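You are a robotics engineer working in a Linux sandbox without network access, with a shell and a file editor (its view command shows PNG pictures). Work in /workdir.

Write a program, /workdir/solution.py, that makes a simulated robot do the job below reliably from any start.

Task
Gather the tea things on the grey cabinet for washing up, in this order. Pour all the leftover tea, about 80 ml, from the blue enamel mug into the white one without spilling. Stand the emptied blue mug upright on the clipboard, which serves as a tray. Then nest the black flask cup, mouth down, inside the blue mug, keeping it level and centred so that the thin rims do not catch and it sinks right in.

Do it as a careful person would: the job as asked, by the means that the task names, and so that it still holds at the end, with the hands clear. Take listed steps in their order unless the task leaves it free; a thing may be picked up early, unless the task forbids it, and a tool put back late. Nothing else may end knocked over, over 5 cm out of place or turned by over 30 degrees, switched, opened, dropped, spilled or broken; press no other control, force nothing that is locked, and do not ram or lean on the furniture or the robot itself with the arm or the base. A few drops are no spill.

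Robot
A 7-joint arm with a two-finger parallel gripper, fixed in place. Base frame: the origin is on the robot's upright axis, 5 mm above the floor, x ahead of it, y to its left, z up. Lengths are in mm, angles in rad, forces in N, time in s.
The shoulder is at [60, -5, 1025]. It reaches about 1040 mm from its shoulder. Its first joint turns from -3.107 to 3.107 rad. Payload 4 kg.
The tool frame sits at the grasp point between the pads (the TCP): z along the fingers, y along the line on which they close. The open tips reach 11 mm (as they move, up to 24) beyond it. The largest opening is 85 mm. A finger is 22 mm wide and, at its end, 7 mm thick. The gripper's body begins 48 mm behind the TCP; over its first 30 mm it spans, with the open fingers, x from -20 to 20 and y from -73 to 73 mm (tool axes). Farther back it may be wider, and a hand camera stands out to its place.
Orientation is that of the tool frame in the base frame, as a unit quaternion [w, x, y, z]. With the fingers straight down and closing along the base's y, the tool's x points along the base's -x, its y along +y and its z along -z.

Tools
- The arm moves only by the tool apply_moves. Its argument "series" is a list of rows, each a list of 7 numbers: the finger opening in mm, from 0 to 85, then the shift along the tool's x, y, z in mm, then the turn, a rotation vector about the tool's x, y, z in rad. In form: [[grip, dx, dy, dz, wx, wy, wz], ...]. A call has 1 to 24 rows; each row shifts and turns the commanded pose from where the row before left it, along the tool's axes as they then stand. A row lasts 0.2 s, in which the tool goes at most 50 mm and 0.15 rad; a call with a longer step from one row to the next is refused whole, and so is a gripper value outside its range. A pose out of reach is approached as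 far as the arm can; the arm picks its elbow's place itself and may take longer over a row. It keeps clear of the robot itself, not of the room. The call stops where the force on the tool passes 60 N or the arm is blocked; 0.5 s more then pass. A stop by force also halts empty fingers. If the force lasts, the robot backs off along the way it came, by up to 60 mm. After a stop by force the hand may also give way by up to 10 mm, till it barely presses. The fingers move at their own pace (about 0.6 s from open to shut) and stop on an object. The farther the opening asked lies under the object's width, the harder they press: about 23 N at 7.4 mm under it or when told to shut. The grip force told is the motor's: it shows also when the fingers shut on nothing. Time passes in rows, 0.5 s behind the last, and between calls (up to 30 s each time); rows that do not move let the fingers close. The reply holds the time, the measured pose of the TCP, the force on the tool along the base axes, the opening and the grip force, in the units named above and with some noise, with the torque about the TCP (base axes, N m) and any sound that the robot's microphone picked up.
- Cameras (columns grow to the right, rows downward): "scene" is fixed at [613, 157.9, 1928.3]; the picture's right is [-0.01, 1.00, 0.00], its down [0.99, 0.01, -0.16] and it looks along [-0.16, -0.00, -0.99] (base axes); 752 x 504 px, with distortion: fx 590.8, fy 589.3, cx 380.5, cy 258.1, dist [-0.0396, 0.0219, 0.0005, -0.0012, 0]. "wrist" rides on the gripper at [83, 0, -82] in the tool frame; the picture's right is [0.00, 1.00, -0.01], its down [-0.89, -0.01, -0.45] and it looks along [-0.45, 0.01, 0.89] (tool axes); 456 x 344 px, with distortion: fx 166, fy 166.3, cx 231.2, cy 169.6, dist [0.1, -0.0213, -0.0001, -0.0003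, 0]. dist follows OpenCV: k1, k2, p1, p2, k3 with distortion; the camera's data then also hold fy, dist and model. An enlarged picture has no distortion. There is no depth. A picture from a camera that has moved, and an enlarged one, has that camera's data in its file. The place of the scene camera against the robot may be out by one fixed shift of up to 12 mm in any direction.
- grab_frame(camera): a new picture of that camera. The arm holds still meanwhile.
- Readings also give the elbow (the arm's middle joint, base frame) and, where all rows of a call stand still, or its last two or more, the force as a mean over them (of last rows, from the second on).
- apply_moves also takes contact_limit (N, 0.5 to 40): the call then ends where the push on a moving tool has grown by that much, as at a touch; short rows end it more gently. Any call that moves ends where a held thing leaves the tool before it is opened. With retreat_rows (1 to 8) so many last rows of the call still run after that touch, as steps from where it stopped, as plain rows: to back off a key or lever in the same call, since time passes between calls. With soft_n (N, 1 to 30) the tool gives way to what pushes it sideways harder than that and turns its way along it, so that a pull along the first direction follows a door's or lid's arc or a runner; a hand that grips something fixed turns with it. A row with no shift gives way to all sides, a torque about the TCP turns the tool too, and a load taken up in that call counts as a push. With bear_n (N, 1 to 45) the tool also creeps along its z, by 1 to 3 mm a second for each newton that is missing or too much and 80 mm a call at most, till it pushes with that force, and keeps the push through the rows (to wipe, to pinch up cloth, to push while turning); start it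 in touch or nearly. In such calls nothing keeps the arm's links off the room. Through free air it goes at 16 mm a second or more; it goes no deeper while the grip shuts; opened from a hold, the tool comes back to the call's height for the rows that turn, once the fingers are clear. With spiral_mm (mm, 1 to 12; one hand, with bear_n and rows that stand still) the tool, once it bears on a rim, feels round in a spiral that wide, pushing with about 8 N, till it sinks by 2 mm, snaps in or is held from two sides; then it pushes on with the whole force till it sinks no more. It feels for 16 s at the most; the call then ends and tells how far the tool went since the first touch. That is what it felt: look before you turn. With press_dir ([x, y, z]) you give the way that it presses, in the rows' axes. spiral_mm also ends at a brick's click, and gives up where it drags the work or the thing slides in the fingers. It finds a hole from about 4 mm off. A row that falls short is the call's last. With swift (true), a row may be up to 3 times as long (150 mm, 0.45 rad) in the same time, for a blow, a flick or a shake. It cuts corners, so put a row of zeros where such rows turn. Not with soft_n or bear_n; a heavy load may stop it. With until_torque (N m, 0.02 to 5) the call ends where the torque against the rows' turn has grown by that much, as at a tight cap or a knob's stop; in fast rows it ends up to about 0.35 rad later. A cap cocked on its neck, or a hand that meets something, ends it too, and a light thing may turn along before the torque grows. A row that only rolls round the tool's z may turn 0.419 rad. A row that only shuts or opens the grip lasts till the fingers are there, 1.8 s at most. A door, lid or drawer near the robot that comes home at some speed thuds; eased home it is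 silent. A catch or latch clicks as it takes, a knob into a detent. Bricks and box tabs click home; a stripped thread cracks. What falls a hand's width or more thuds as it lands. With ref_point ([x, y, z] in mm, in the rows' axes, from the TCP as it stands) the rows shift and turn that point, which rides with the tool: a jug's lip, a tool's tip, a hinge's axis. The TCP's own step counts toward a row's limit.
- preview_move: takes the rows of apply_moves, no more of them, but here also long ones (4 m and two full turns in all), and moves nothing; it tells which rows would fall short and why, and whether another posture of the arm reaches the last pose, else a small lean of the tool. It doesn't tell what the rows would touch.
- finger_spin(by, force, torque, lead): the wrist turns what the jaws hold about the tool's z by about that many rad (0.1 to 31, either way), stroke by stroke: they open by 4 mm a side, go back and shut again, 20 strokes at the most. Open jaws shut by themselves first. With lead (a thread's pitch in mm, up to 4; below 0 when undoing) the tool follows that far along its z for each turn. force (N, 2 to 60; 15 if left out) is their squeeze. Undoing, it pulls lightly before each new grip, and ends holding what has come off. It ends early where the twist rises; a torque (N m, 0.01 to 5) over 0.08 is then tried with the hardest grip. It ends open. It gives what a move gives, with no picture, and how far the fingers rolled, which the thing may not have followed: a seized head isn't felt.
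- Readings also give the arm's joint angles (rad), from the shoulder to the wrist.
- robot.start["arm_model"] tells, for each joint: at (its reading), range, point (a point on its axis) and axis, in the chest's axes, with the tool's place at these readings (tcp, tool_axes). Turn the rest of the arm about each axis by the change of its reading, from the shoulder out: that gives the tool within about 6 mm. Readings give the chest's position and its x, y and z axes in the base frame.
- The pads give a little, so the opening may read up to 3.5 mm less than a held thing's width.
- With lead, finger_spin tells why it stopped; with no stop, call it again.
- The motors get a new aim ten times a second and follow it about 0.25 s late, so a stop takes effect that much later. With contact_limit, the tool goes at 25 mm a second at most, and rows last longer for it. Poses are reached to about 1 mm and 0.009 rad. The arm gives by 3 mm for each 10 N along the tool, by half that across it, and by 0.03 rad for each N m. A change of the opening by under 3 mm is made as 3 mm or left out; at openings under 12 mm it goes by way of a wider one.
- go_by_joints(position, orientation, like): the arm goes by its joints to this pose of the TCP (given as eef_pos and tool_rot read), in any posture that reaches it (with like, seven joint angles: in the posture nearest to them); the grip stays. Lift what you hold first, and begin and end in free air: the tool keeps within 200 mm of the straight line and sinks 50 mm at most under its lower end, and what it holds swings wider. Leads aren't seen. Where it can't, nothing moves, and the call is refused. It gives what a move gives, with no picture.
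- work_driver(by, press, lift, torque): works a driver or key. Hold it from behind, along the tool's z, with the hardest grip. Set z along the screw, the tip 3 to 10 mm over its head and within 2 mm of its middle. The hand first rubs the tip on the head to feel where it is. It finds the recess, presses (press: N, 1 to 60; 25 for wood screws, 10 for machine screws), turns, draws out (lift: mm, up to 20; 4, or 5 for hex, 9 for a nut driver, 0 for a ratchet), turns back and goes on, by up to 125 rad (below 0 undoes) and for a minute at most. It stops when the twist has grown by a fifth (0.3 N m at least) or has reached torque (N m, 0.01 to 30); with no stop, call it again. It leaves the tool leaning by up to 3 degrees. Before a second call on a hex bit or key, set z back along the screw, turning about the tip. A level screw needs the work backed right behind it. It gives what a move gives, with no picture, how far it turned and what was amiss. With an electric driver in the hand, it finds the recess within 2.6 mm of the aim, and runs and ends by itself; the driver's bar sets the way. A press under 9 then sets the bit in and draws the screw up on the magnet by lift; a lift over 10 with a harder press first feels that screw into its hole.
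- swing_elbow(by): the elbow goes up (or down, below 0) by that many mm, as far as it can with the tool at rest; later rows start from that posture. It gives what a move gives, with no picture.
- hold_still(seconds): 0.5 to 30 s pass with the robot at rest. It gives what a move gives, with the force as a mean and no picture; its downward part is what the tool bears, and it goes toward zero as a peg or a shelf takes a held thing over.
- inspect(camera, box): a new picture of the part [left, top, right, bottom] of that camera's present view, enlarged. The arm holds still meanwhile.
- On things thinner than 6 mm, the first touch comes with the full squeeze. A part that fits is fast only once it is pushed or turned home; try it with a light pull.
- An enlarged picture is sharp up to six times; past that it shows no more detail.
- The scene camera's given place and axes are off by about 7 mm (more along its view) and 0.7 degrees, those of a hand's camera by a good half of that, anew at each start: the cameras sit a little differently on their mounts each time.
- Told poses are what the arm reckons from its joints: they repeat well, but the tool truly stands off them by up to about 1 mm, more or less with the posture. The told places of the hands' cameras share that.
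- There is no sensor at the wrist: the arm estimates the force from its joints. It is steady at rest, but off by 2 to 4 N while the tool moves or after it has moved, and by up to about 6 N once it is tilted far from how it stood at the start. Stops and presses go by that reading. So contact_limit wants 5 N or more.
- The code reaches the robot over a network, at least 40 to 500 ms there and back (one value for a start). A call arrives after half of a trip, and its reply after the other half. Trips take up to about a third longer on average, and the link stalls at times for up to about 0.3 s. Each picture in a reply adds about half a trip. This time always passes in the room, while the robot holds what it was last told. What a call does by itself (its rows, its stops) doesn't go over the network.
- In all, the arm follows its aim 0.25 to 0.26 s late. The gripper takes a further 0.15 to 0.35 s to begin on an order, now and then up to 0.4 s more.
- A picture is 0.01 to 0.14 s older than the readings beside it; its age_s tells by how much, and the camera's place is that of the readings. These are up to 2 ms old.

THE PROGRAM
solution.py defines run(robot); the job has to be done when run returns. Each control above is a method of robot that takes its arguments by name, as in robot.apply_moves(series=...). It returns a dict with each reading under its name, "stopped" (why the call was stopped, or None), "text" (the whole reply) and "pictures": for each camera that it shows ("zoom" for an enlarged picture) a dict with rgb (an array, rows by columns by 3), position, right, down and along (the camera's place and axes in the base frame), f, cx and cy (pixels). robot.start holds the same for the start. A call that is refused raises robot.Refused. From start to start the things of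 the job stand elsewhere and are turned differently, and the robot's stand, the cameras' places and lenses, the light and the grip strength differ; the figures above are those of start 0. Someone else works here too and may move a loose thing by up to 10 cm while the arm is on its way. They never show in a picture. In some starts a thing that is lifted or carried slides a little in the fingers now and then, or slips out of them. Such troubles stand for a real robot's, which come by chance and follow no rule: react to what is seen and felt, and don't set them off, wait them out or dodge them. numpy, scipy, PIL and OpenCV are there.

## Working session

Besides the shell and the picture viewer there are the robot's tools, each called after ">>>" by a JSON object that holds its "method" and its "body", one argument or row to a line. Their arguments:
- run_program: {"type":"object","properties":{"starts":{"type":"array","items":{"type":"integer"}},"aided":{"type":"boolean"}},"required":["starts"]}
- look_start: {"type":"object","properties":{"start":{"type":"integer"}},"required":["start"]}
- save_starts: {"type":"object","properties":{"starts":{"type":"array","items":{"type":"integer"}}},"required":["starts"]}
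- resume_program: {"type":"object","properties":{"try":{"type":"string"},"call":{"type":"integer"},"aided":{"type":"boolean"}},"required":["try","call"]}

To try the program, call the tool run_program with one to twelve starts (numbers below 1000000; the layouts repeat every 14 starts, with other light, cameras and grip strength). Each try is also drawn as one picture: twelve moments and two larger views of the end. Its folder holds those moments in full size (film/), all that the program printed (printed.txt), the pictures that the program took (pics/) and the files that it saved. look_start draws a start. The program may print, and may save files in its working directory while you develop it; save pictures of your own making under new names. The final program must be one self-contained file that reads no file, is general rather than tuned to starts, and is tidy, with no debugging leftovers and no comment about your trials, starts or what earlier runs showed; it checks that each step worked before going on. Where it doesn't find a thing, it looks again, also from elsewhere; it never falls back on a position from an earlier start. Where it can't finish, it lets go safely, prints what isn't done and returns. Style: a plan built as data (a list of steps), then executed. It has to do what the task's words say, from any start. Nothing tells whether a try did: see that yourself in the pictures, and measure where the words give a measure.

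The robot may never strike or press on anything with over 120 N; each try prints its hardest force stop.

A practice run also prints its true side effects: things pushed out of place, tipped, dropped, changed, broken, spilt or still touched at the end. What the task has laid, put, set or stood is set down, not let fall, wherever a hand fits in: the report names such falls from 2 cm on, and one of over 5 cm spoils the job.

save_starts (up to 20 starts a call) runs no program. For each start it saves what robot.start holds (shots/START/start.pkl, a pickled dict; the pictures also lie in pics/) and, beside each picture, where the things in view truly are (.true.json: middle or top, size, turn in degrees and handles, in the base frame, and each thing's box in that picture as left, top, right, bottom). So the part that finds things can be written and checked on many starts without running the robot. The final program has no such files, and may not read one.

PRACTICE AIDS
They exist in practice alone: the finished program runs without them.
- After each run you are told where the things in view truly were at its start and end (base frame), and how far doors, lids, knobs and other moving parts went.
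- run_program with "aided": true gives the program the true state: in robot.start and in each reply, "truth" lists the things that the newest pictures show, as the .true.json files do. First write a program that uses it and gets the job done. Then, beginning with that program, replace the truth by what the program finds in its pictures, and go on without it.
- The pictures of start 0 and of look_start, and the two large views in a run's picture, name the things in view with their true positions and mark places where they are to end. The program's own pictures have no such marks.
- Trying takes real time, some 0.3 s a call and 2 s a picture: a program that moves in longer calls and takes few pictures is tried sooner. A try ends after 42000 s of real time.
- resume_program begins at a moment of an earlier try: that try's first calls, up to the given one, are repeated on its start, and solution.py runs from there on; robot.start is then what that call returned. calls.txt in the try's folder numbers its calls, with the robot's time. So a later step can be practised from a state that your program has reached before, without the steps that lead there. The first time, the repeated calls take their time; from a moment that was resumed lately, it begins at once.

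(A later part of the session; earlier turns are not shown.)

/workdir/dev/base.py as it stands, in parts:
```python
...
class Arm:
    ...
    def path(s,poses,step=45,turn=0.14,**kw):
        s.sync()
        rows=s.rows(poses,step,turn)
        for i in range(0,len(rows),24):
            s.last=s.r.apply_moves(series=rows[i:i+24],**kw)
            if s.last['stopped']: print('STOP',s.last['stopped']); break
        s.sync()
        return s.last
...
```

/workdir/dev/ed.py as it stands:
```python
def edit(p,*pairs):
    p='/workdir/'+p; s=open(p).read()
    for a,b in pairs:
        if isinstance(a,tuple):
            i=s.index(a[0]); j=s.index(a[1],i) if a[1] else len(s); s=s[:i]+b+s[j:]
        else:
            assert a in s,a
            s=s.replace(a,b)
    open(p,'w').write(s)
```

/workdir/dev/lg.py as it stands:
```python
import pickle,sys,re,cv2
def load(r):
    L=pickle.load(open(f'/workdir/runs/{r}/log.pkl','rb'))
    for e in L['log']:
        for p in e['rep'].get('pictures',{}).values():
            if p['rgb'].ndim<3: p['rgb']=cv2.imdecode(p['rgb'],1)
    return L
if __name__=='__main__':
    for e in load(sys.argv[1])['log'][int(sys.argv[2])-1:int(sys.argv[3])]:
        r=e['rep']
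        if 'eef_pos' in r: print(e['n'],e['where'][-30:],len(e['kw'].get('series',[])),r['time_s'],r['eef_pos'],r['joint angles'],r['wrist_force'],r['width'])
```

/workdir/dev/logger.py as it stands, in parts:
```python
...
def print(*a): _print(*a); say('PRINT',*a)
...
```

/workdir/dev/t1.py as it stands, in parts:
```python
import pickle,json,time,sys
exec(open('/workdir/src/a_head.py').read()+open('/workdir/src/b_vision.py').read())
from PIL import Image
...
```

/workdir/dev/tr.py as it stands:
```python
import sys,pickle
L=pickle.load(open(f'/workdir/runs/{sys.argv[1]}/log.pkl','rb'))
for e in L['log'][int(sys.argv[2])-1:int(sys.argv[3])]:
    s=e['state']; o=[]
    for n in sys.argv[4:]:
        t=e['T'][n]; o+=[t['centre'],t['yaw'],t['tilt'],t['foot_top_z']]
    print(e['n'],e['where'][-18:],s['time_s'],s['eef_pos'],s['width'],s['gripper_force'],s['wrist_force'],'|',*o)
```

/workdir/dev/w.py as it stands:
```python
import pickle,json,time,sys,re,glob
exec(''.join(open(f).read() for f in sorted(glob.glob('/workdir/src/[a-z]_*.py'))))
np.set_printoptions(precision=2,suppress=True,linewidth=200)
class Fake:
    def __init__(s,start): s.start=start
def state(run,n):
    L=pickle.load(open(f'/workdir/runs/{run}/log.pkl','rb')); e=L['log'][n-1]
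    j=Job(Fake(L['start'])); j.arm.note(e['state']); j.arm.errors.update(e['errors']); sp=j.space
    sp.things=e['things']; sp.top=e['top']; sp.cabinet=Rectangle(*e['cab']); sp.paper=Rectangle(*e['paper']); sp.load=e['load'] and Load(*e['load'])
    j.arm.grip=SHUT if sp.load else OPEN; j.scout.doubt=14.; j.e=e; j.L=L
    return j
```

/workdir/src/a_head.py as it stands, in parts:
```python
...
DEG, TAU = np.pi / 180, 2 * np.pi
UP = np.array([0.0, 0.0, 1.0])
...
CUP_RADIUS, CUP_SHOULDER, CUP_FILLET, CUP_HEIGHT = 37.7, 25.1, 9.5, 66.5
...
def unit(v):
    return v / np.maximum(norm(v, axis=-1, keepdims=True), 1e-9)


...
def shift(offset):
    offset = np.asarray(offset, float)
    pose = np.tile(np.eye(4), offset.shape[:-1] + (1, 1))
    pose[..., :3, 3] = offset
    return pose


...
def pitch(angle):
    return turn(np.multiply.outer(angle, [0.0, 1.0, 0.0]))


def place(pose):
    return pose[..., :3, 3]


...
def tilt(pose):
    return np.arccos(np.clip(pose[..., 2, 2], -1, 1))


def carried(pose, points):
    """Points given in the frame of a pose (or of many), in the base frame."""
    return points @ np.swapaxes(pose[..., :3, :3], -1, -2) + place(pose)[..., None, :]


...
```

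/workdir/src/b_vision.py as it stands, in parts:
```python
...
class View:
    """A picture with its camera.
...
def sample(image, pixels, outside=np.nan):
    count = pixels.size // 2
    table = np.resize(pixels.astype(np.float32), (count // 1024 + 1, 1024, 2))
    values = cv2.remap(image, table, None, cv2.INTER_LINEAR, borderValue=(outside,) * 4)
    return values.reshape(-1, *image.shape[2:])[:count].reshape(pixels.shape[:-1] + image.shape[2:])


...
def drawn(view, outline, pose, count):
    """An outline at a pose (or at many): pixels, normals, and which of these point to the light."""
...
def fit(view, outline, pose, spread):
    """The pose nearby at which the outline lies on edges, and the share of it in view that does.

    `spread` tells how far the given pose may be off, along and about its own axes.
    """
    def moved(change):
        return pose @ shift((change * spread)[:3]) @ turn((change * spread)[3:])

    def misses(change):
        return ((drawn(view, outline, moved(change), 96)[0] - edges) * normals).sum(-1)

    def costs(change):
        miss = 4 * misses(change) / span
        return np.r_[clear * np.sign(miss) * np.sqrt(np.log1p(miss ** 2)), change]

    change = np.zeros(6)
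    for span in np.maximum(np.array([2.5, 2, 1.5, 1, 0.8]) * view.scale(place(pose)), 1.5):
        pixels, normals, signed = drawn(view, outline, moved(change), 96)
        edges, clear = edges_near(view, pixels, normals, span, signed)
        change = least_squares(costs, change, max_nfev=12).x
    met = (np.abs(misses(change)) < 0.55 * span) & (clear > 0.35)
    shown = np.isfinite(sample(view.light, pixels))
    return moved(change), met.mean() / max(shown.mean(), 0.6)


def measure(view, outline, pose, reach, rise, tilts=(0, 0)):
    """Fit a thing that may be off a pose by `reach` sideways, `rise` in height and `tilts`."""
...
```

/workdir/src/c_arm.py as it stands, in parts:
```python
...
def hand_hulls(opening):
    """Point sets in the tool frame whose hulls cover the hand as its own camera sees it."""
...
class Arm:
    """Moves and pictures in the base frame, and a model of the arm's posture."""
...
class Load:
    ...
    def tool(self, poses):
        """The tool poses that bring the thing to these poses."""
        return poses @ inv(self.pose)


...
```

```bash
cd /workdir; sed -n 84,110p runs/014_start4/notes.txt | cut -c1-170; cd dev; python3 tr.py 014_start4 122 146 cup 'blue mug' | cut -c1-230; grep -h "nest/" ../runs/014*/notes.txt | cut -c1-200
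```

```text
[127 225s]   > nest/rise/follow stopped in row 3: TOUCH [298.8, 395.2, 1021.4] [0.8, 0.4, -0.4]
[131 231s] sight blue mug wrist 0.92  [301.8 398.4 981.2] err [ 1.3 -0.3  0.2]
[132 231s] load 0.98  [-2.4  0.2 -9.6] lean 0.9 tilt 7.9 w 72.0 21.0 q3 -0.354
[134 236s] load 0.96  [ -2.    0.5 -10.1] lean 1.0 tilt 0.3 w 72.0 20.5 q3 -0.305
[137 250s] TRUTH blue mug [288.0, 407.0, 941.0] 147.0 -> [290.0, 409.0, 942.0] 144.0 tilt 2 tcp [303.7, 400.0, 1001.0]
[138 252s] TRUTH cup [304.0, 400.0, 972.0] 118.0 -> [301.0, 399.0, 938.0] 118.0 tilt 0 tcp [303.6, 398.8, 999.6]
[142 257s] sight blue mug wrist 0.97  [299.4 398.5 980.7] err [-0.4 -1.  -0.3]
[142 257s] cup top 1.00 [ 1.1  0.1 -3.6]
[144 257s] paper 0.71 [303.4 397.  900.8] 115 [205.8 284.2] [310.0, 397.0, 906.0]
[144 257s] PRINT The tea is poured, and the cup is nested in the blue mug on the clipboard.
122 ad/watch_load/zoom 206.5 [247.7, 344.3, 1056.9] 72.0 20.6 [0.3, -0.1, -0.2] | [247.0, 343.0, 1033.0] 149.0 1 [999.0, 1067.0] [288.0, 404.0, 941.0] 161.0 0 [901.0, 981.0]
123 nest/follow 211.3 [302.8, 400.7, 1055.7] 72.0 20.8 [0.3, 0.7, -0.2] | [302.0, 400.0, 1032.0] 149.0 0 [998.0, 1065.0] [288.0, 404.0, 941.0] 161.0 0 [901.0, 981.0]
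124 ad/watch_load/zoom 211.3 [302.8, 400.7, 1055.7] 72.0 20.8 [0.3, 0.7, -0.2] | [302.0, 400.0, 1032.0] 149.0 0 [998.0, 1065.0] [288.0, 404.0, 941.0] 161.0 0 [901.0, 981.0]
125 nest/follow 218.5 [299.3, 394.6, 1031.3] 72.0 20.1 [0.7, 0.3, 0.4] | [301.0, 397.0, 1007.0] 152.0 7 [969.0, 1045.0] [289.0, 404.0, 941.0] 161.0 0 [901.0, 981.0]
126 nest/follow 223.8 [298.6, 394.9, 1021.8] 72.0 20.7 [0.4, -1.3, 0.0] | [300.0, 396.0, 998.0] 149.0 7 [960.0, 1035.0] [289.0, 405.0, 941.0] 152.0 0 [901.0, 981.0]
127 nest/rise/follow 225.2 [298.8, 395.2, 1021.4] 72.0 20.4 [0.8, 0.4, -0.4] | [300.0, 397.0, 997.0] 149.0 6 [960.0, 1034.0] [288.0, 406.0, 941.0] 150.0 0 [901.0, 981.0]
128 nest/follow 227.6 [298.3, 394.1, 1053.0] 72.0 20.5 [0.4, 0.2, -0.8] | [300.0, 396.0, 1029.0] 149.0 7 [991.0, 1067.0] [288.0, 406.0, 941.0] 150.0 0 [901.0, 981.0]
129 nest/go/follow 229.5 [220.0, 377.2, 1052.1] 72.0 20.8 [0.2, -0.5, -0.6] | [222.0, 378.0, 1028.0] 119.0 6 [991.0, 1065.0] [288.0, 406.0, 941.0] 150.0 0 [901.0, 981.0]
130 nest/wait 230.7 [219.9, 377.5, 1052.0] 72.0 21.0 [0.2, -0.6, -0.4] | [222.0, 378.0, 1028.0] 119.0 6 [990.0, 1065.0] [288.0, 406.0, 941.0] 150.0 0 [901.0, 981.0]
131 nd/spot/sight/zoom 230.7 [219.9, 377.5, 1052.0] 72.0 21.0 [0.2, -0.6, -0.4] | [222.0, 378.0, 1028.0] 119.0 6 [991.0, 1065.0] [288.0, 406.0, 941.0] 150.0 0 [901.0, 981.0]
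132 ad/watch_load/zoom 230.7 [219.9, 377.5, 1052.0] 72.0 21.0 [0.2, -0.6, -0.4] | [222.0, 378.0, 1028.0] 119.0 6 [991.0, 1065.0] [288.0, 406.0, 941.0] 150.0 0 [901.0, 981.0]
133 nest/follow 235.8 [304.2, 398.7, 1056.8] 72.0 20.5 [0.8, 0.1, -0.1] | [303.0, 399.0, 1033.0] 119.0 2 [998.0, 1067.0] [288.0, 406.0, 941.0] 150.0 0 [901.0, 981.0]
134 ad/watch_load/zoom 235.8 [304.2, 398.7, 1056.8] 72.0 20.5 [0.8, 0.1, -0.1] | [303.0, 399.0, 1033.0] 119.0 2 [998.0, 1067.0] [288.0, 406.0, 941.0] 150.0 0 [901.0, 981.0]
135 nest/follow 242.9 [303.4, 399.6, 1032.8] 72.0 20.6 [-0.4, 0.6, 0.3] | [303.0, 400.0, 1003.0] 127.0 5 [967.0, 1040.0] [287.0, 406.0, 941.0] 150.0 0 [901.0, 981.0]
136 nest/follow 248.0 [303.2, 399.5, 1024.4] 72.0 20.5 [1.1, -0.4, 0.7] | [303.0, 400.0, 995.0] 118.0 5 [959.0, 1032.0] [288.0, 407.0, 941.0] 147.0 0 [901.0, 981.0]
137 nest/rise/follow 250.2 [303.7, 400.0, 1001.0] 72.0 20.9 [1.8, 1.9, 3.3] | [304.0, 400.0, 972.0] 118.0 5 [935.0, 1008.0] [290.0, 409.0, 942.0] 144.0 2 [900.0, 984.0]
138 est/let_go/fingers 251.5 [303.6, 398.8, 999.6] 85.3 0.1 [0.4, 0.0, 0.8] | [301.0, 399.0, 938.0] 118.0 0 [905.0, 971.0] [288.0, 408.0, 941.0] 144.0 0 [901.0, 981.0]
139 let_go/rise/follow 253.0 [303.7, 399.1, 1060.3] 85.3 0.0 [0.4, 0.2, -1.0] | [301.0, 399.0, 938.0] 118.0 0 [905.0, 971.0] [288.0, 408.0, 941.0] 144.0 0 [901.0, 981.0]
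140 est/let_go/fingers 253.9 [303.9, 399.1, 1059.7] 85.3 0.0 [0.2, 0.3, -1.2] | [301.0, 399.0, 938.0] 118.0 0 [905.0, 971.0] [288.0, 408.0, 941.0] 144.0 0 [901.0, 981.0]
141 ed/visit/go/follow 256.8 [282.2, 431.8, 1062.9] 85.3 0.1 [-0.1, -0.4, -2.1] | [301.0, 399.0, 938.0] 118.0 0 [905.0, 971.0] [288.0, 408.0, 941.0] 144.0 0 [901.0, 981.0]
142 nd/spot/sight/zoom 256.8 [282.2, 431.8, 1062.9] 85.3 0.1 [-0.1, -0.4, -2.1] | [301.0, 399.0, 938.0] 118.0 0 [905.0, 971.0] [288.0, 408.0, 941.0] 144.0 0 [901.0, 981.0]
143 rd/find_paper/look 256.8 [282.2, 431.8, 1062.9] 85.3 0.1 [-0.1, -0.4, -2.1] | [301.0, 399.0, 938.0] 118.0 0 [905.0, 971.0] [288.0, 408.0, 941.0] 144.0 0 [901.0, 981.0]
144 rd/find_paper/look 256.8 [282.2, 431.8, 1062.9] 85.3 0.1 [-0.1, -0.4, -2.1] | [301.0, 399.0, 938.0] 118.0 0 [905.0, 971.0] [288.0, 408.0, 941.0] 144.0 0 [901.0, 981.0]
[127 225s]   > nest/rise/follow stopped in row 3: TOUCH [298.8, 395.2, 1021.4] [0.8, 0.4, -0.4]
```

```bash
cd /workdir/dev; cat > c1.py <<'E'
exec(open('w.py').read())
from lg import load
from PIL import Image
import os
def toolof(s):
    t=shift(s['eef_pos']); t[:3,:3]=Rotation.from_quat(np.roll(s['tool_rot'],-1)).as_matrix(); return t
out=[]
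for d in sorted(glob.glob('/workdir/runs/01[4-9]_*')+glob.glob('/workdir/runs/02*_*')):
    run=os.path.basename(d)
    if not os.path.exists(d+'/log.pkl'): continue
    L=load(run); arm=Arm(Fake(L['start']))
    for e in L['log']:
        p=e['rep'].get('pictures',{}).get('zoom')
        if not p or 'watch_load' not in e['where'] or e['load'][0]!='cup' or 'cup' not in e['T']: continue
        s=e['state']; tool=toolof(s)
        out.append(dict(run=run,n=e['n'],pic=p,err=e['errors']['wrist'],bl=[carried(tool,h) for h in hand_hulls(s['width'])],load=e['load'][1],mount=arm.mount,T=e['T']['cup'],w=s['width']))
pickle.dump(out,open('/workdir/tmp/cups.pkl','wb')); print(len(out)); print(out[0]['T'])
E
python3 c1.py
cat > c2.py <<'E'
exec(open('w.py').read())
from PIL import Image
C=pickle.load(open('/workdir/tmp/cups.pkl','rb')); ims=[]
for c in C:
    v=View(c['pic'],c['err'],c['bl']); tool=v.told@inv(c['mount']); o=[]; im=c['pic']['rgb'].copy(); im=cv2.resize(im,None,fx=1.3,fy=1.3)
    for slide,col in zip((0,-8*DEG,8*DEG),((255,0,0),(0,255,0),(255,255,0))):
        pose,share=measure(v,cup_outline,tool@c['load']@pitch(slide),10,10,(0.005,0.1))
        mid=place(pose@shift(-CUP_HEIGHT/2*UP))
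        o.append('%.2f t%4.1f %s'%(share,tilt(pose)/DEG,np.round((mid-c['T']['centre'])@tool[:3,:3],1)))
        for p in drawn(v,cup_outline,pose,96)[0]: cv2.circle(im,tuple(((p+.5)*1.3-.5).round().astype(int).tolist()),1,col,-1)
    print(c['run'],c['n'],c['w'],'true',c['T']['tilt'],*o,sep=' | ')
    if c['run'] in sys.argv[1:]: ims.append(im)
if ims:
    h,w=ims[0].shape[:2]; W=np.zeros((h*((len(ims)+2)//3),w*3,3),np.uint8)
    for i,im in enumerate(ims): W[i//3*h:i//3*h+im.shape[0],i%3*w:i%3*w+im.shape[1]]=im[:h,:w]
    Image.fromarray(W).save('/workdir/tmp/a.png')
E
python3 c2.py 014_start4
```

```text
30
{'name': 'flask cup', 'centre': [687.0, -269.0, 951.0], 'size': [74.0, 72.0, 66.0], 'yaw': 99.0, 'tilt': 0, 'foot_top_z': [917.0, 984.0]}
014_start10 | 93 | 72.8 | true | 0 | 0.95 t 0.7 [-0.6  0.7 -1.4] | 0.95 t 1.1 [-0.5  0.6 -1.4] | 0.97 t 0.9 [-0.6  0.7 -1.4]
014_start10 | 97 | 72.0 | true | 1 | 0.98 t 1.2 [ 0.2  0.6 -1.4] | 0.97 t 1.5 [ 0.1  0.4 -1.6] | 1.03 t 1.0 [ 0.4  0.4 -1.9]
014_start10 | 99 | 72.0 | true | 0 | 0.95 t 1.0 [-0.1  0.7 -1.8] | 0.95 t 1.2 [-0.3  0.7 -1.8] | 0.85 t 5.1 [ 3.8  0.8 -4.3]
014_start11 | 96 | 73.7 | true | 0 | 0.94 t 0.8 [ 0.   0.6 -0.4] | 0.94 t 0.7 [-0.   0.6 -0.4] | 0.96 t 1.0 [ 0.2  0.6 -0.5]
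014_start11 | 101 | 73.7 | true | 1 | 0.95 t 1.1 [-0.3  0.4 -1.2] | 0.94 t 1.5 [-0.4  0.4 -1.1] | 0.94 t 0.8 [-0.1  0.4 -1.2]
014_start11 | 103 | 73.7 | true | 0 | 0.93 t 0.8 [-0.2  0.1 -0.5] | 0.92 t 1.2 [-0.4  0.  -0.4] | 0.95 t 0.6 [-0.   0.1 -0.5]
014_start12 | 91 | 73.5 | true | 0 | 0.89 t 0.6 [-0.3  0.8  0.5] | 0.87 t 0.0 [-0.6  0.8  0.7] | 0.94 t 1.1 [-0.   0.8  0.3]
014_start12 | 96 | 73.5 | true | 1 | 1.01 t 1.4 [ 0.1  0.2 -0.4] | 0.93 t 1.9 [-0.3  0.1 -0.1] | 0.99 t 0.8 [ 0.6  0.2 -0.7]
014_start12 | 98 | 73.5 | true | 1 | 0.91 t 0.8 [ 0.2  0.6 -0.2] | 0.89 t 0.9 [ 0.1  0.6 -0.2] | 0.97 t 0.4 [ 0.4  0.7 -0.4]
014_start13 | 107 | 72.0 | true | 0 | 0.99 t 0.5 [0.4 0.8 0.2] | 0.86 t 4.2 [-1.4  0.8  0.7] | 0.98 t 0.6 [0.6 0.8 0.1]
014_start13 | 112 | 71.5 | true | 0 | 0.94 t 1.6 [ 0.6  0.2 -0.2] | 0.91 t 2.5 [ 0.2 -0.1 -0.5] | 0.94 t 0.7 [ 1.3  0.3 -0.5]
014_start13 | 114 | 71.5 | true | 1 | 0.91 t 1.2 [1.2 0.1 0.2] | 0.84 t 1.2 [0.6 0.1 0.6] | 0.93 t 1.3 [1.3 0.1 0.2]
014_start3 | 95 | 72.3 | true | 0 | 0.92 t 0.2 [ 0.1  0.1 -1.4] | 0.89 t 4.1 [-1.6  0.1 -0.7] | 0.94 t 0.5 [ 0.3  0.1 -1.4]
014_start3 | 99 | 72.3 | true | 0 | 0.99 t 1.0 [-0.4  0.6 -1.2] | 1.00 t 1.4 [-0.6  0.6 -1.1] | 1.00 t 0.3 [-0.2  0.5 -1.2]
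014_start3 | 101 | 72.3 | true | 1 | 0.98 t 0.2 [ 0.   0.8 -1.2] | 0.94 t 0.5 [-0.3  0.8 -1.2] | 1.01 t 0.3 [ 0.1  0.8 -1.2]
014_start4 | 118 | 72.0 | true | 0 | 0.97 t 1.4 [-1.6  0.9 -0.4] | 0.90 t 4.7 [-3.2  0.8  0.2] | 0.96 t 1.2 [-1.5  0.9 -0.4]
014_start4 | 122 | 72.0 | true | 1 | 0.91 t 1.6 [-0.4 -0.3  0.4] | 0.89 t 1.2 [-1.5 -0.6  0.7] | 0.91 t 1.7 [-0.3 -0.3  0.3]
014_start4 | 124 | 72.0 | true | 0 | 0.88 t 0.6 [-0.6  0.3 -0.7] | 0.87 t 1.4 [-0.9  0.4 -0.6] | 0.90 t 7.5 [ 3.7 -0.  -2.2]
014_start4 | 132 | 72.0 | true | 6 | 0.98 t 6.4 [-0.9  0.1 -0.6] | 0.98 t 7.7 [-1.5  0.1 -0.4] | 0.83 t 3.6 [ 5.   0.2 -3.4]
014_start4 | 134 | 72.0 | true | 2 | 0.94 t 0.0 [-1.1  0.8 -0.7] | 0.96 t 0.0 [-1.1  0.9 -0.7] | 0.94 t 0.0 [-1.   0.8 -0.8]
014_start6 | 92 | 72.4 | true | 0 | 0.98 t 0.7 [ 0.2 -0.3 -1.8] | 0.95 t 0.5 [-0.3 -0.3 -1.7] | 0.98 t 1.1 [ 0.3 -0.2 -1.9]
014_start6 | 96 | 72.4 | true | 1 | 0.94 t 0.8 [-0.1  0.5 -2.2] | 0.93 t 1.2 [-0.3  0.5 -2.1] | 0.94 t 0.6 [ 0.   0.5 -2.2]
014_start6 | 98 | 72.4 | true | 0 | 0.90 t 0.0 [-0.2  0.4 -1.6] | 0.91 t 0.5 [-0.4  0.3 -1.6] | 0.95 t 0.0 [ 0.1  0.4 -1.7]
014_start7 | 95 | 72.5 | true | 0 | 0.97 t 0.3 [0.7 0.3 0.1] | 0.92 t 2.9 [-0.7  0.3  0.7] | 0.97 t 0.7 [0.9 0.3 0.1]
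014_start7 | 99 | 72.5 | true | 0 | 0.89 t 0.0 [ 1.4 -0.1 -1. ] | 0.89 t 0.0 [ 1.2 -0.1 -0.9] | 0.88 t 0.5 [ 1.6 -0.1 -1.1]
014_start7 | 101 | 72.5 | true | 1 | 0.87 t 2.2 [ 0.6 -0.   0.2] | 0.84 t 2.5 [0.4 0.  0.2] | 0.93 t 1.3 [ 0.9 -0.1  0.1]
014_start8 | 96 | 72.5 | true | 0 | 0.41 t 3.6 [-11.7  -0.2 -27.3] | 0.42 t 9.4 [-14.1   0.3 -25.9] | 0.47 t 7.2 [ -8.6  -2.8 -20.9]
014_start8 | 127 | 72.8 | true | 0 | 0.98 t 0.0 [-1.3  1.2 -1.3] | 0.97 t 0.0 [-1.4  1.2 -1.3] | 0.94 t 1.5 [-0.3  1.  -2.1]
014_start8 | 131 | 72.8 | true | 0 | 0.98 t 0.7 [-2.   0.5 -0.5] | 0.98 t 0.8 [-2.   0.5 -0.5] | 0.91 t 3.1 [ 0.4  0.5 -2.4]
014_start8 | 133 | 72.8 | true | 1 | 0.96 t 0.0 [-1.4  0.1 -0.5] | 0.94 t 0.0 [-1.5  0.1 -0.4] | 0.86 t 4.2 [ 1.6  0.1 -2.8]
```

View /workdir/tmp/a.png

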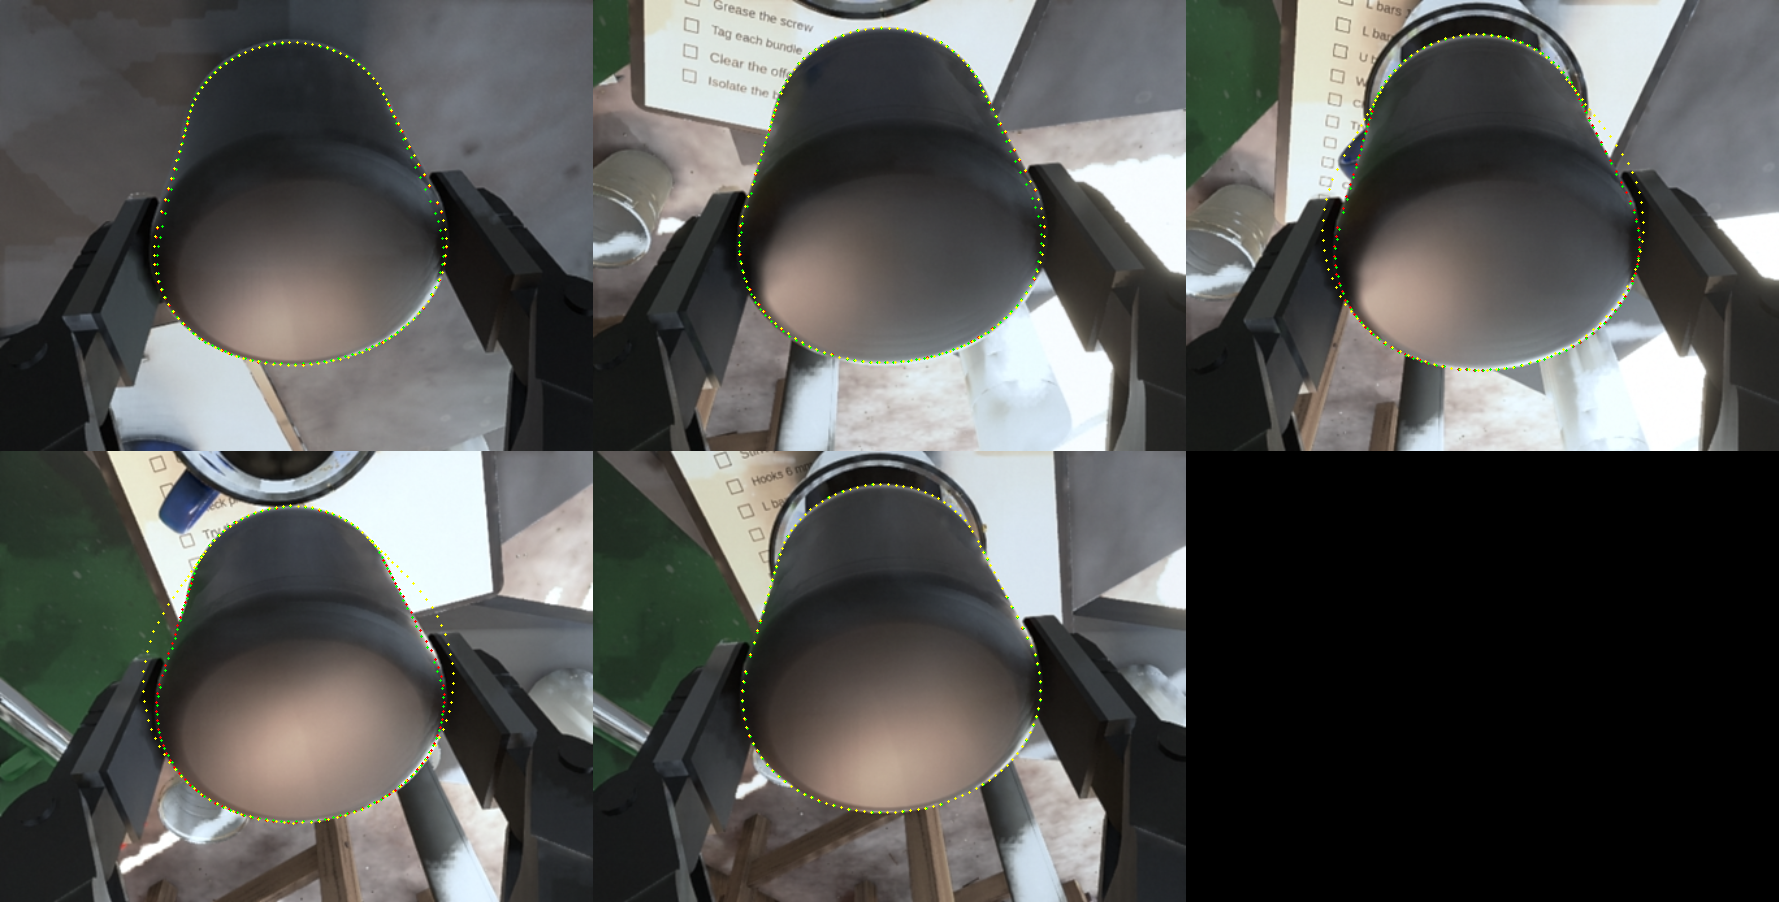

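```bash
cd /workdir/dev; python3 - <<'E'
from ed import edit
edit('src/b_vision.py',
("""    met = (np.abs(misses(change)) < 0.55 * span) & (clear > 0.35)
    shown = np.isfinite(sample(view.light, pixels))
""","""    shown = np.isfinite(sample(view.light, pixels))
    met = shown & (np.abs(misses(change)) < 0.55 * span) & (clear > 0.35)
"""))
E
cat > c3.py <<'E'
exec(open('w.py').read())
C=pickle.load(open('/workdir/tmp/cups.pkl','rb')); ims=[]
for c in C:
    v=View(c['pic'],c['err'],c['bl']); tool=v.told@inv(c['mount']); o=[]
    for slide in (0,-8*DEG,8*DEG,-16*DEG,16*DEG):
        pose,share=measure(v,cup_outline,tool@c['load']@pitch(slide),10,10,(0.005,0.1))
        for k in range(2): pose,share=fit(v,cup_outline,pose,np.array([3,3,3,0.005,0.1]))
        mid=place(pose@shift(-CUP_HEIGHT/2*UP))
        o.append('%.2f t%4.1f x%4.1f'%(share,np.arcsin(pose[:3,2]@unit(tool[:3,0]*[1,1,0]))/DEG,((mid-c['T']['centre'])@tool[:3,:3])[0]))
    print(c['run'],c['n'],'true',c['T']['tilt'],*o,sep=' | ')
E
time python3 c3.py
```

```text
Traceback (most recent call last):
  File "/workdir/dev/c3.py", line 7, in <module>
    for k in range(2): pose,share=fit(v,cup_outline,pose,np.array([3,3,3,0.005,0.1]))
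                                  ~~~^^^^^^^^^^^^^^^^^^^^^^^^^^^^^^^^^^^^^^^^^^^^^^^^
  File "<string>", line 305, in fit
  File "<string>", line 294, in moved
ValueError: operands could not be broadcast together with shapes (6,) (5,) 

real	0m0.860s
user	0m0.948s
sys	0m0.072s
```

```bash
cd /workdir/dev; sed -i 's/0.005,0.1\]/0.005,0.1,0]/' c3.py; time python3 c3.py
```

```text
014_start10 | 93 | true | 0 | 0.95 t 0.6 x-0.7 | 0.93 t-0.7 x-0.4 | 0.95 t 0.6 x-0.7 | 0.93 t-0.7 x-0.4 | 0.58 t12.5 x-2.0
014_start10 | 97 | true | 1 | 0.97 t-1.5 x 0.2 | 0.96 t-1.5 x 0.2 | 0.96 t-1.5 x 0.2 | 0.75 t-3.5 x-1.7 | 0.65 t17.4 x-9.1
014_start10 | 99 | true | 0 | 0.94 t-1.0 x-0.1 | 0.93 t-1.0 x-0.1 | 0.94 t-1.0 x-0.1 | 0.69 t-16.9 x-0.4 | 0.58 t22.1 x-10.6
014_start11 | 96 | true | 0 | 0.95 t 0.6 x 0.0 | 0.95 t 0.4 x-0.1 | 0.95 t 0.6 x-0.0 | 0.74 t-6.4 x-2.5 | 0.66 t19.9 x-2.5
014_start11 | 101 | true | 1 | 0.95 t-1.1 x-0.2 | 0.95 t-1.1 x-0.2 | 0.95 t-1.0 x-0.2 | 0.95 t-1.1 x-0.2 | 0.94 t-0.9 x-0.2
014_start11 | 103 | true | 0 | 0.92 t-0.9 x-0.3 | 0.92 t-0.9 x-0.3 | 0.92 t-0.8 x-0.3 | 0.66 t-8.8 x 4.6 | 0.71 t 2.9 x 0.0
014_start12 | 91 | true | 0 | 0.90 t 0.8 x-0.3 | 0.88 t 0.7 x-0.3 | 0.91 t 0.8 x-0.3 | 0.56 t-6.3 x 1.7 | 0.64 t11.3 x-0.9
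014_start12 | 96 | true | 1 | 0.98 t-1.2 x 0.1 | 0.98 t-1.3 x 0.1 | 0.98 t-1.2 x 0.1 | 0.53 t-10.6 x 1.2 | 0.69 t13.2 x-7.1
014_start12 | 98 | true | 1 | 0.91 t-0.8 x 0.2 | 0.91 t-0.8 x 0.2 | 0.90 t-0.8 x 0.2 | 0.70 t-10.8 x 4.2 | 0.59 t13.2 x-6.0
014_start13 | 107 | true | 0 | 0.99 t 0.0 x 0.4 | 0.97 t-0.0 x 0.4 | 0.99 t 0.0 x 0.4 | 0.97 t-0.1 x 0.4 | 0.51 t14.6 x 0.5
014_start13 | 112 | true | 0 | 0.93 t-0.2 x 1.2 | 0.93 t-0.5 x 1.0 | 0.95 t-0.2 x 1.2 | 0.49 t-11.8 x 3.3 | 0.58 t11.8 x-2.5
014_start13 | 114 | true | 1 | 0.90 t 0.7 x 1.2 | 0.89 t 0.7 x 1.2 | 0.89 t 0.7 x 1.2 | 0.63 t-8.5 x 3.6 | 0.89 t 0.7 x 1.2
014_start3 | 95 | true | 0 | 0.90 t-0.1 x 0.1 | 0.90 t-3.8 x-1.5 | 0.90 t-0.1 x 0.1 | 0.90 t-3.8 x-1.5 | 0.64 t20.3 x-2.1
014_start3 | 99 | true | 0 | 0.98 t-1.2 x-0.4 | 0.98 t-1.2 x-0.4 | 0.98 t-1.2 x-0.4 | 0.98 t-1.2 x-0.4 | 0.98 t-1.2 x-0.4
014_start3 | 101 | true | 1 | 0.98 t 0.2 x 0.1 | 0.98 t 0.1 x 0.0 | 0.98 t 0.2 x 0.1 | 0.70 t-2.2 x 8.1 | 0.98 t 0.2 x 0.1
014_start4 | 118 | true | 0 | 0.96 t-1.2 x-1.6 | 0.94 t-4.3 x-3.0 | 0.96 t-1.2 x-1.6 | 0.88 t-3.1 x-1.2 | 0.94 t-0.7 x-1.3
014_start4 | 122 | true | 1 | 0.90 t 1.5 x-0.4 | 0.88 t 1.0 x-0.6 | 0.90 t 1.5 x-0.4 | 0.89 t 0.6 x-0.8 | 0.91 t 1.4 x-0.5
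014_start4 | 124 | true | 0 | 0.88 t-0.5 x-0.5 | 0.88 t-1.0 x-0.8 | 0.85 t 7.9 x 3.9 | 0.72 t-5.5 x 3.6 | 0.59 t14.3 x-2.3
014_start4 | 132 | true | 6 | 0.95 t-7.3 x-1.3 | 0.97 t-7.4 x-1.3 | 0.96 t-7.3 x-1.3 | 0.55 t-16.5 x 2.8 | 0.66 t 9.5 x10.1
014_start4 | 134 | true | 2 | 0.95 t 0.0 x-1.1 | 0.95 t 0.0 x-1.1 | 0.95 t 0.0 x-1.1 | 0.65 t-10.5 x 1.3 | 0.51 t16.8 x-2.4
014_start6 | 92 | true | 0 | 0.96 t 0.7 x 0.1 | 0.97 t 0.6 x 0.1 | 0.96 t 0.7 x 0.2 | 0.96 t 0.8 x 0.2 | 0.96 t 0.7 x 0.2
014_start6 | 96 | true | 1 | 0.95 t-0.7 x-0.1 | 0.96 t-0.7 x-0.1 | 0.96 t-0.7 x-0.1 | 0.94 t-0.8 x-0.1 | 0.93 t-0.6 x-0.0
014_start6 | 98 | true | 0 | 0.90 t-0.5 x-0.1 | 0.90 t-0.4 x-0.1 | 0.91 t-0.4 x-0.1 | 0.62 t-2.0 x 8.8 | 0.91 t-0.4 x-0.1
014_start7 | 95 | true | 0 | 0.94 t-0.3 x 0.5 | 0.92 t-0.6 x 0.3 | 0.94 t-0.2 x 0.5 | 0.92 t-0.3 x 0.5 | 0.94 t 0.3 x 0.7
014_start7 | 99 | true | 0 | 0.87 t 0.2 x 1.4 | 0.87 t 0.2 x 1.4 | 0.87 t 0.2 x 1.4 | 0.80 t 0.9 x 1.4 | 0.86 t 0.2 x 1.4
014_start7 | 101 | true | 1 | 0.83 t-2.0 x 0.6 | 0.85 t-1.9 x 0.6 | 0.83 t-2.0 x 0.6 | 0.62 t-10.9 x 6.7 | 0.83 t-2.3 x 0.5
014_start8 | 96 | true | 0 | 0.45 t-8.6 x-13.8 | 0.38 t-10.2 x-14.3 | 0.42 t 6.9 x-8.7 | 0.52 t-18.0 x-14.3 | 0.41 t14.3 x-11.4
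014_start8 | 127 | true | 0 | 0.96 t-0.0 x-1.3 | 0.95 t-0.0 x-1.3 | 0.96 t-0.0 x-1.3 | 0.76 t-15.0 x-9.2 | 0.72 t18.1 x-13.5
014_start8 | 131 | true | 0 | 0.97 t-0.7 x-2.0 | 0.97 t-0.7 x-2.0 | 0.97 t-0.7 x-2.0 | 0.97 t-0.7 x-2.0 | 0.56 t17.8 x-14.1
014_start8 | 133 | true | 1 | 0.94 t-0.2 x-1.4 | 0.96 t-0.2 x-1.4 | 0.97 t 0.0 x-1.2 | 0.83 t-10.1 x-0.2 | 0.53 t18.4 x-13.9
real	1m42.403s
user	1m41.616s
sys	0m1.068s
```

```bash
cd /workdir/dev; sed -e "s/e\['load'\]\[0\]!='cup' or 'cup' not in e\['T'\]/e['load'][0]!='blue mug' or 'blue mug' not in e['T']/; s/T=e\['T'\]\['cup'\]/T=e['T']['blue mug']/; s/cups.pkl/held.pkl/" c1.py > c1m.py; python3 c1m.py
cat > c4.py <<'E'
exec(open('w.py').read())
SL=np.array([3,3,3,0.005,0.1,0])
f,outline={'c':('cups',cup_outline),'m':('held',rim_outline)}[sys.argv[1]]
for c in pickle.load(open(f'/workdir/tmp/{f}.pkl','rb')):
    v=View(c['pic'],c['err'],c['bl']); tool=v.told@inv(c['mount']); o=[]; R=[]
    for slide in (0,-8*DEG,8*DEG):
        pose,share=measure(v,outline,tool@c['load']@pitch(slide),10,10)
        for k in range(3): pose,share=fit(v,outline,pose,SL)
        R.append(share-.2*abs(slide))
        o.append('%.2f t%5.1f %s'%(share,tilt(pose)/DEG-c['T']['tilt'],np.round(place(inv(tool)@pose)-place(c['load']),1)))
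    print(c['run'][4:],c['n'],c['T']['tilt'],o[np.argmax(R)],*([o[0]] if np.argmax(R) else []),sep=' | ')
E
(python3 c4.py c > ../tmp/c.txt &  python3 c4.py m > ../tmp/m.txt; wait); cat ../tmp/c.txt ../tmp/m.txt
```

```text
81
{'name': 'enamel mug', 'centre': [519.0, -218.0, 954.0], 'size': [118.0, 86.0, 80.0], 'yaw': -30.0, 'tilt': 5, 'foot_top_z': [909.0, 999.0], 'handles': [[569.0, -247.0, 960.0]]}
start10 | 93 | 0 | 0.95 t  0.7 [-0.7  0.1  0.9]
start10 | 97 | 1 | 0.96 t  0.4 [-0.9 -0.2 -0.2]
start10 | 99 | 0 | 0.93 t  0.9 [-0.6  0.2 -0.1]
start11 | 96 | 0 | 0.94 t  0.9 [ 0.9 -0.1 -0.6]
start11 | 101 | 1 | 0.95 t  0.1 [-0.8  0.3 -0.7]
start11 | 103 | 0 | 0.92 t  1.1 [-0.5 -0.6  0.7]
start12 | 91 | 0 | 0.90 t  0.6 [-0.2  0.4  0.2]
start12 | 96 | 1 | 0.98 t  0.4 [-1.1 -0.2 -0.2]
start12 | 98 | 1 | 0.90 t -0.2 [-0.6 -0.1 -0. ]
start13 | 107 | 0 | 0.99 t  0.7 [-0.  -0.1  0. ]
start13 | 112 | 0 | 0.94 t  0.9 [0.4 0.3 4.3]
start13 | 114 | 1 | 0.90 t  0.2 [ 1.3  0.3 -0.3]
start3 | 95 | 0 | 0.90 t  0.3 [-1.2  0.2 -0.8]
start3 | 99 | 0 | 0.98 t  1.0 [-0.4 -0.  -0.3]
start3 | 101 | 1 | 0.98 t -0.7 [ 0.3 -0.1 -0.2]
start4 | 118 | 0 | 0.96 t  1.4 [-3.   0.7  0.6]
start4 | 122 | 1 | 0.91 t  0.7 [ 2.  -0.3  0.2]
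start4 | 124 | 0 | 0.88 t  0.4 [-0.4 -0.  -1.1]
start4 | 132 | 6 | 0.97 t  1.4 [-9.6  0.7  1.9]
start4 | 134 | 2 | 0.95 t -2.0 [ 0.5  0.4 -0.5]
start6 | 92 | 0 | 0.97 t  0.9 [ 0.9 -0.4 -1.8]
start6 | 96 | 1 | 0.95 t  0.1 [-0.4  0.6 -0.5]
start6 | 98 | 0 | 0.90 t  0.0 [-0.3  0.1 -0.2]
start7 | 95 | 0 | 0.94 t  0.5 [-0.  -0.1 -1. ]
start7 | 99 | 0 | 0.87 t  0.0 [ 0.7  0.1 -0.9]
start7 | 101 | 1 | 0.83 t  1.1 [-1.3 -0.   0.8]
start8 | 96 | 0 | 0.43 t  7.8 [-4.5 -6.9  2.1]
start8 | 127 | 0 | 0.96 t  0.0 [-0.2  0.2 -1.6]
start8 | 131 | 0 | 0.96 t  0.2 [0.2 0.1 0.8]
start8 | 133 | 1 | 0.94 t -1.0 [ 0.2 -0.  -0.3]
start10 | 41 | 5 | 0.81 t  0.3 [-0.8 -1.1  3. ]
start10 | 43 | 0 | 0.87 t  0.0 [0.1 0.  0. ]
start10 | 46 | 45 | 0.79 t -0.4 [-0.2 -0.   0.1]
start10 | 50 | 70 | 0.81 t  0.1 [ 0.1 -0.   0. ]
start10 | 52 | 85 | 0.84 t -0.2 [ 0.1  0.  -0.1]
start10 | 54 | 100 | 0.85 t -0.1 [-0.1 -0.   0.1]
start10 | 56 | 115 | 0.63 t -0.3 [-0.2  0.   0.2]
start10 | 59 | 43 | 0.82 t -0.4 [-0.1 -0.1 -1.1] | 0.73 t  2.1 [-0.9 -2.1  2.3]
start10 | 73 | 4 | 0.89 t  0.5 [-0.9 -0.3 -1. ] | 0.78 t -1.6 [-1.8 -2.3  2.3]
start11 | 42 | 5 | 0.79 t  0.6 [-1.5 -0.4  0.5]
start11 | 44 | 1 | 0.90 t  0.1 [0.7 0.1 0. ]
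start11 | 47 | 45 | 0.86 t -0.4 [-0.5 -0.1  0.2]
start11 | 51 | 70 | 0.86 t -0.4 [-0.   0.1 -0. ]
start11 | 53 | 85 | 0.83 t  0.1 [ 0.  -0.   0.1]
start11 | 55 | 100 | 0.82 t -0.4 [-0.2  0.   0.1]
start11 | 57 | 115 | 0.84 t  0.2 [0.  0.  0.1]
start11 | 60 | 45 | 0.86 t -0.1 [-0.1 -0.   0.2]
start11 | 76 | 0 | 0.86 t  0.7 [ 0.1 -0.  -0.2]
start12 | 42 | 4 | 0.88 t  1.0 [ 0.6 -1.6  1.1]
start12 | 44 | 1 | 0.84 t  0.1 [-0.  -0.  -0.1]
start12 | 47 | 45 | 0.84 t  0.3 [-0.2 -0.   0.3]
start12 | 51 | 70 | 0.81 t -0.1 [-0.1 -0.   0.1]
start12 | 53 | 85 | 0.81 t -0.3 [-0.1  0.1 -0. ]
start12 | 55 | 100 | 0.85 t -0.1 [-0.  -0.   0.1]
start12 | 57 | 115 | 0.52 t -0.2 [-0.   0.  -0.1]
start12 | 60 | 45 | 0.81 t  0.1 [-0.1 -0.   0.1]
start12 | 71 | 0 | 0.85 t  0.8 [ 0.2 -0.  -0.3]
start13 | 50 | 7 | 0.89 t  0.2 [-0.5  1.9  1.9] | 0.82 t -2.5 [-1.4  3.8  5.4]
start13 | 53 | 4 | 0.94 t -0.0 [-0.6  0.1 -1. ] | 0.85 t -1.7 [-1.6  2.1  2.3]
start13 | 56 | 45 | 0.82 t  0.2 [ 0.2  0.1 -0.2]
start13 | 60 | 70 | 0.88 t  0.1 [ 0.1  0.  -0.1]
start13 | 62 | 85 | 0.78 t -0.2 [0.1 0.  0. ]
start13 | 64 | 100 | 0.73 t -0.2 [ 0.1  0.  -0.2]
start13 | 66 | 115 | 0.41 t  4.1 [0.9 2.  2.6]
start13 | 69 | 45 | 0.88 t -0.2 [-0.1 -0.  -0.1]
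start13 | 81 | 4 | 0.86 t  0.2 [-0.7  0.1 -1.6] | 0.76 t -1.1 [-1.7  2.   1.4]
start3 | 41 | 6 | 0.90 t -0.7 [-1.1 -1.2  2.6]
start3 | 43 | 0 | 0.90 t  0.0 [ 0.1 -0.1 -0.1]
start3 | 46 | 44 | 0.84 t  0.5 [-0.2  0.  -0. ]
start3 | 50 | 70 | 0.81 t  0.3 [-0.1  0.   0. ]
start3 | 52 | 85 | 0.84 t -0.1 [ 0. -0. -0.]
start3 | 54 | 100 | 0.88 t  0.3 [ 0.  0. -0.]
start3 | 56 | 115 | 0.84 t -0.2 [-0.1  0.1  0. ]
start3 | 59 | 45 | 0.83 t  0.3 [ 0.1 -0.   0.2]
start3 | 74 | 0 | 0.87 t  0.0 [ 0.  0. -0.]
start4 | 63 | 4 | 0.83 t  1.3 [-0.2 -1.6  0.8]
start4 | 66 | 0 | 0.85 t  0.9 [ 0.1 -0.1 -0.1]
start4 | 69 | 44 | 0.81 t  0.4 [-0.3  0.1  0.2]
start4 | 73 | 70 | 0.80 t  0.0 [-0.2  0.   0.2]
start4 | 75 | 85 | 0.83 t  0.2 [ 0.1 -0.  -0.1]
start4 | 77 | 100 | 0.91 t -0.2 [-0.1  0.   0.2]
start4 | 79 | 111 | 0.58 t  2.3 [-1.  -2.2  2.9]
start4 | 82 | 37 | 0.83 t  0.0 [-1.2 -0.7 -0.6] | 0.76 t  1.7 [-1.9 -2.6  2.4]
start4 | 98 | 0 | 0.86 t  0.7 [ 0.2 -0.1 -0.3]
start6 | 43 | 4 | 0.90 t  1.3 [ 1.1 -1.4  0.7]
start6 | 45 | 1 | 0.87 t -0.3 [ 0.2 -0.1 -0.3]
start6 | 48 | 44 | 0.89 t  0.6 [-0.3  0.   0.2]
start6 | 52 | 70 | 0.88 t -0.0 [-0.2  0.1  0.2]
start6 | 54 | 85 | 0.84 t -0.1 [-0.   0.1  0.1]
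start6 | 56 | 100 | 0.88 t -0.0 [-0.1  0.   0. ]
start6 | 58 | 115 | 0.52 t  0.2 [-0.4 -0.   0.2]
start6 | 61 | 45 | 0.93 t -0.0 [ 0.1 -0.1 -0.1]
start6 | 72 | 1 | 0.84 t -0.4 [ 0.2  0.1 -0.3]
start7 | 43 | 4 | 0.82 t  1.0 [ 0.  -2.1  1. ]
start7 | 45 | 1 | 0.80 t -0.2 [ 0.2  0.  -0.1]
start7 | 48 | 45 | 0.75 t  0.1 [ 0.1 -0.  -0. ]
start7 | 52 | 70 | 0.77 t -0.3 [-0.1  0.   0.1]
start7 | 54 | 85 | 0.80 t -0.3 [0. 0. 0.]
start7 | 56 | 100 | 0.85 t -0.2 [-0.1 -0.1  0. ]
start7 | 58 | 116 | 0.54 t -1.2 [ 0.   0.1 -0.2]
start7 | 61 | 45 | 0.76 t  0.2 [ 0.2  0.1 -0.2]
start7 | 75 | 1 | 0.79 t -1.0 [ 0.1  0.  -0.2]
start8 | 41 | 4 | 0.89 t  0.8 [-0.6  1.9  1.8]
start8 | 43 | 1 | 0.94 t -1.0 [ 0.1 -0.  -0. ]
start8 | 46 | 45 | 0.87 t  0.5 [ 0.4 -0.  -0.2]
start8 | 50 | 70 | 0.86 t  0.2 [ 0.   0.1 -0.1]
start8 | 52 | 85 | 0.87 t -0.2 [ 0.1 -0.1  0.1]
start8 | 54 | 100 | 0.84 t  0.5 [ 0.1  0.  -0.2]
start8 | 56 | 114 | 0.62 t -0.2 [-0.6  0.2 -0.1]
start8 | 59 | 41 | 0.81 t  3.6 [-1.2  2.2  4. ]
start8 | 72 | 1 | 0.90 t -0.7 [-0.2  0.   0.2]
```

```bash
cd /workdir/dev; cat > s1.py <<'E'
exec(open('w.py').read())
for s in range(0,60):
    try: st=pickle.load(open(f'/workdir/shots/{s}/start.pkl','rb'))
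    except Exception as e: continue
    T=json.load(open(glob.glob(f'/workdir/shots/{s}/pics/*scene.true.json')[0]))['things']
    az=lambda p:'%.2f/%3.0f'%(np.arctan2(p[1]+5,p[0]-60),np.hypot(p[1]+5,p[0]-60))
    if s<28: print(s%14,s,'tcp',az(st['eef_pos']),'cam',az(st['pictures']['scene']['position']),*[t['name'].split()[-1]+' '+az(t['centre']) for t in T if t['name'] in('enamel mug','flask cup','vacuum flask','clipboard')])
E
python3 s1.py | sort -n; for r in ../runs/014*; do python3 - $r <<'E'
import pickle,sys,numpy as np
L=pickle.load(open(sys.argv[1]+'/log.pkl','rb'))
print(sys.argv[1],[(e['n'],round(np.arctan2(e['kw']['position'][1]+5,e['kw']['position'][0]-60),2)) for e in L['log'] if e['call']=='go_by_joints'])
E
done
```

```text
0 0 tcp -0.26/317 cam 0.29/576 mug 0.14/446 mug 0.02/623 clipboard 0.78/568 cup 0.38/619
0 14 tcp -0.29/317 cam 0.67/283 mug 0.14/446 mug 0.02/623 clipboard 0.79/569 cup 0.38/619
1 1 tcp 0.42/406 cam 0.24/719 mug 0.13/577 mug -0.05/675 clipboard 0.68/558 cup 0.25/713
1 15 tcp 0.38/322 cam 0.39/464 mug 0.13/577 mug -0.05/675 clipboard 0.68/558 cup 0.25/713
2 16 tcp 0.69/415 cam 0.26/629 mug 0.48/352 mug 0.25/536 clipboard 0.99/470 cup 0.55/577
2 2 tcp 0.78/418 cam 0.05/280 mug 0.48/352 mug 0.25/536 clipboard 0.99/470 cup 0.55/577
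3 17 tcp 0.09/317 cam 0.16/383 mug 0.31/446 mug -0.14/562 clipboard 0.95/423 cup 0.36/559 flask -0.02/650
3 3 tcp 1.11/350 cam 0.42/549 mug 0.31/446 mug -0.14/562 clipboard 0.95/423 cup 0.36/559
4 18 tcp 1.01/344 cam -0.30/316 mug 0.49/478 mug 0.05/521 clipboard 1.01/473 cup 0.58/645
4 4 tcp 0.38/322 cam 0.96/697 mug 0.49/478 mug 0.05/521 clipboard 1.01/473 cup 0.58/645
5 19 tcp 1.41/367 cam 0.42/636 mug 0.47/473 mug 0.24/550 clipboard 0.87/665 cup 0.55/723
5 5 tcp -0.29/317 cam -0.09/329 mug 0.47/473 mug 0.24/550 clipboard 0.87/665 cup 0.55/723
6 20 tcp 1.31/361 cam 0.28/614 mug 0.34/545 mug 0.07/466 clipboard 0.84/473 cup 0.47/641
6 6 tcp 0.39/322 cam 0.51/663 mug 0.34/545 mug 0.07/466 clipboard 0.84/473 cup 0.47/641
7 21 tcp 0.36/321 cam 1.02/460 mug 0.26/443 mug -0.06/546 clipboard 0.84/515 cup 0.44/625
7 7 tcp 1.21/355 cam 0.24/363 mug 0.26/443 mug -0.06/546 clipboard 0.84/515 cup 0.44/625
8 22 tcp 0.60/411 cam 0.56/518 mug 0.15/449 mug 0.02/603 clipboard 0.76/571 cup 0.42/664
8 8 tcp 1.06/348 cam 0.12/668 mug 0.15/449 mug 0.02/603 clipboard 0.76/571 cup 0.42/664
9 23 tcp 0.08/317 cam 1.67/403 mug 0.41/476 mug 0.23/595 clipboard 0.92/551 cup 0.53/631 flask 0.06/702
9 9 tcp 0.44/323 cam 0.93/638 mug 0.41/476 mug 0.23/595 clipboard 0.92/551 cup 0.53/631
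10 10 tcp 0.05/317 cam -0.20/574 mug -0.43/509 mug -0.78/592 clipboard 0.06/468 cup -0.40/680
10 24 tcp -0.11/316 cam -0.35/513 mug -0.43/509 mug -0.78/592 clipboard 0.06/468 cup -0.40/680
11 11 tcp 0.46/407 cam 0.23/588 mug 0.18/484 mug 0.01/581 clipboard 0.88/561 cup 0.38/575 flask 0.14/768
11 25 tcp 0.99/343 cam 0.45/543 mug 0.18/484 mug 0.01/581 clipboard 0.88/561 cup 0.38/575
12 12 tcp -1.31/352 cam -0.06/459 mug -0.48/450 mug -0.82/523 clipboard -0.00/500 cup -0.35/679
12 26 tcp -0.43/319 cam 0.10/435 mug -0.48/450 mug -0.82/523 clipboard -0.00/500 cup -0.35/679
13 13 tcp 1.32/362 cam 0.10/460 mug 0.41/431 mug 0.21/581 clipboard 0.95/543 cup 0.61/655
13 27 tcp 1.07/347 cam 0.24/701 mug 0.41/431 mug 0.21/581 clipboard 0.95/543 cup 0.61/655
../runs/014_start10 [(2, np.float64(0.04))]
../runs/014_start11 [(2, np.float64(0.46))]
../runs/014_start12 [(2, np.float64(-1.31))]
../runs/014_start13 [(4, np.float64(0.87)), (9, np.float64(0.87))]
../runs/014_start3 [(2, np.float64(1.11))]
../runs/014_start4 [(2, np.float64(0.38))]
../runs/014_start6 [(2, np.float64(0.39))]
../runs/014_start7 [(2, np.float64(1.21))]
../runs/014_start8 [(2, np.float64(1.06))]
../runs/014_start9 [(2, np.float64(0.43)), (14, np.float64(-0.01)), (26, np.float64(0.88)), (38, np.float64(0.43)), (50, np.float64(-0.01)), (62, np.float64(0.88))]
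```

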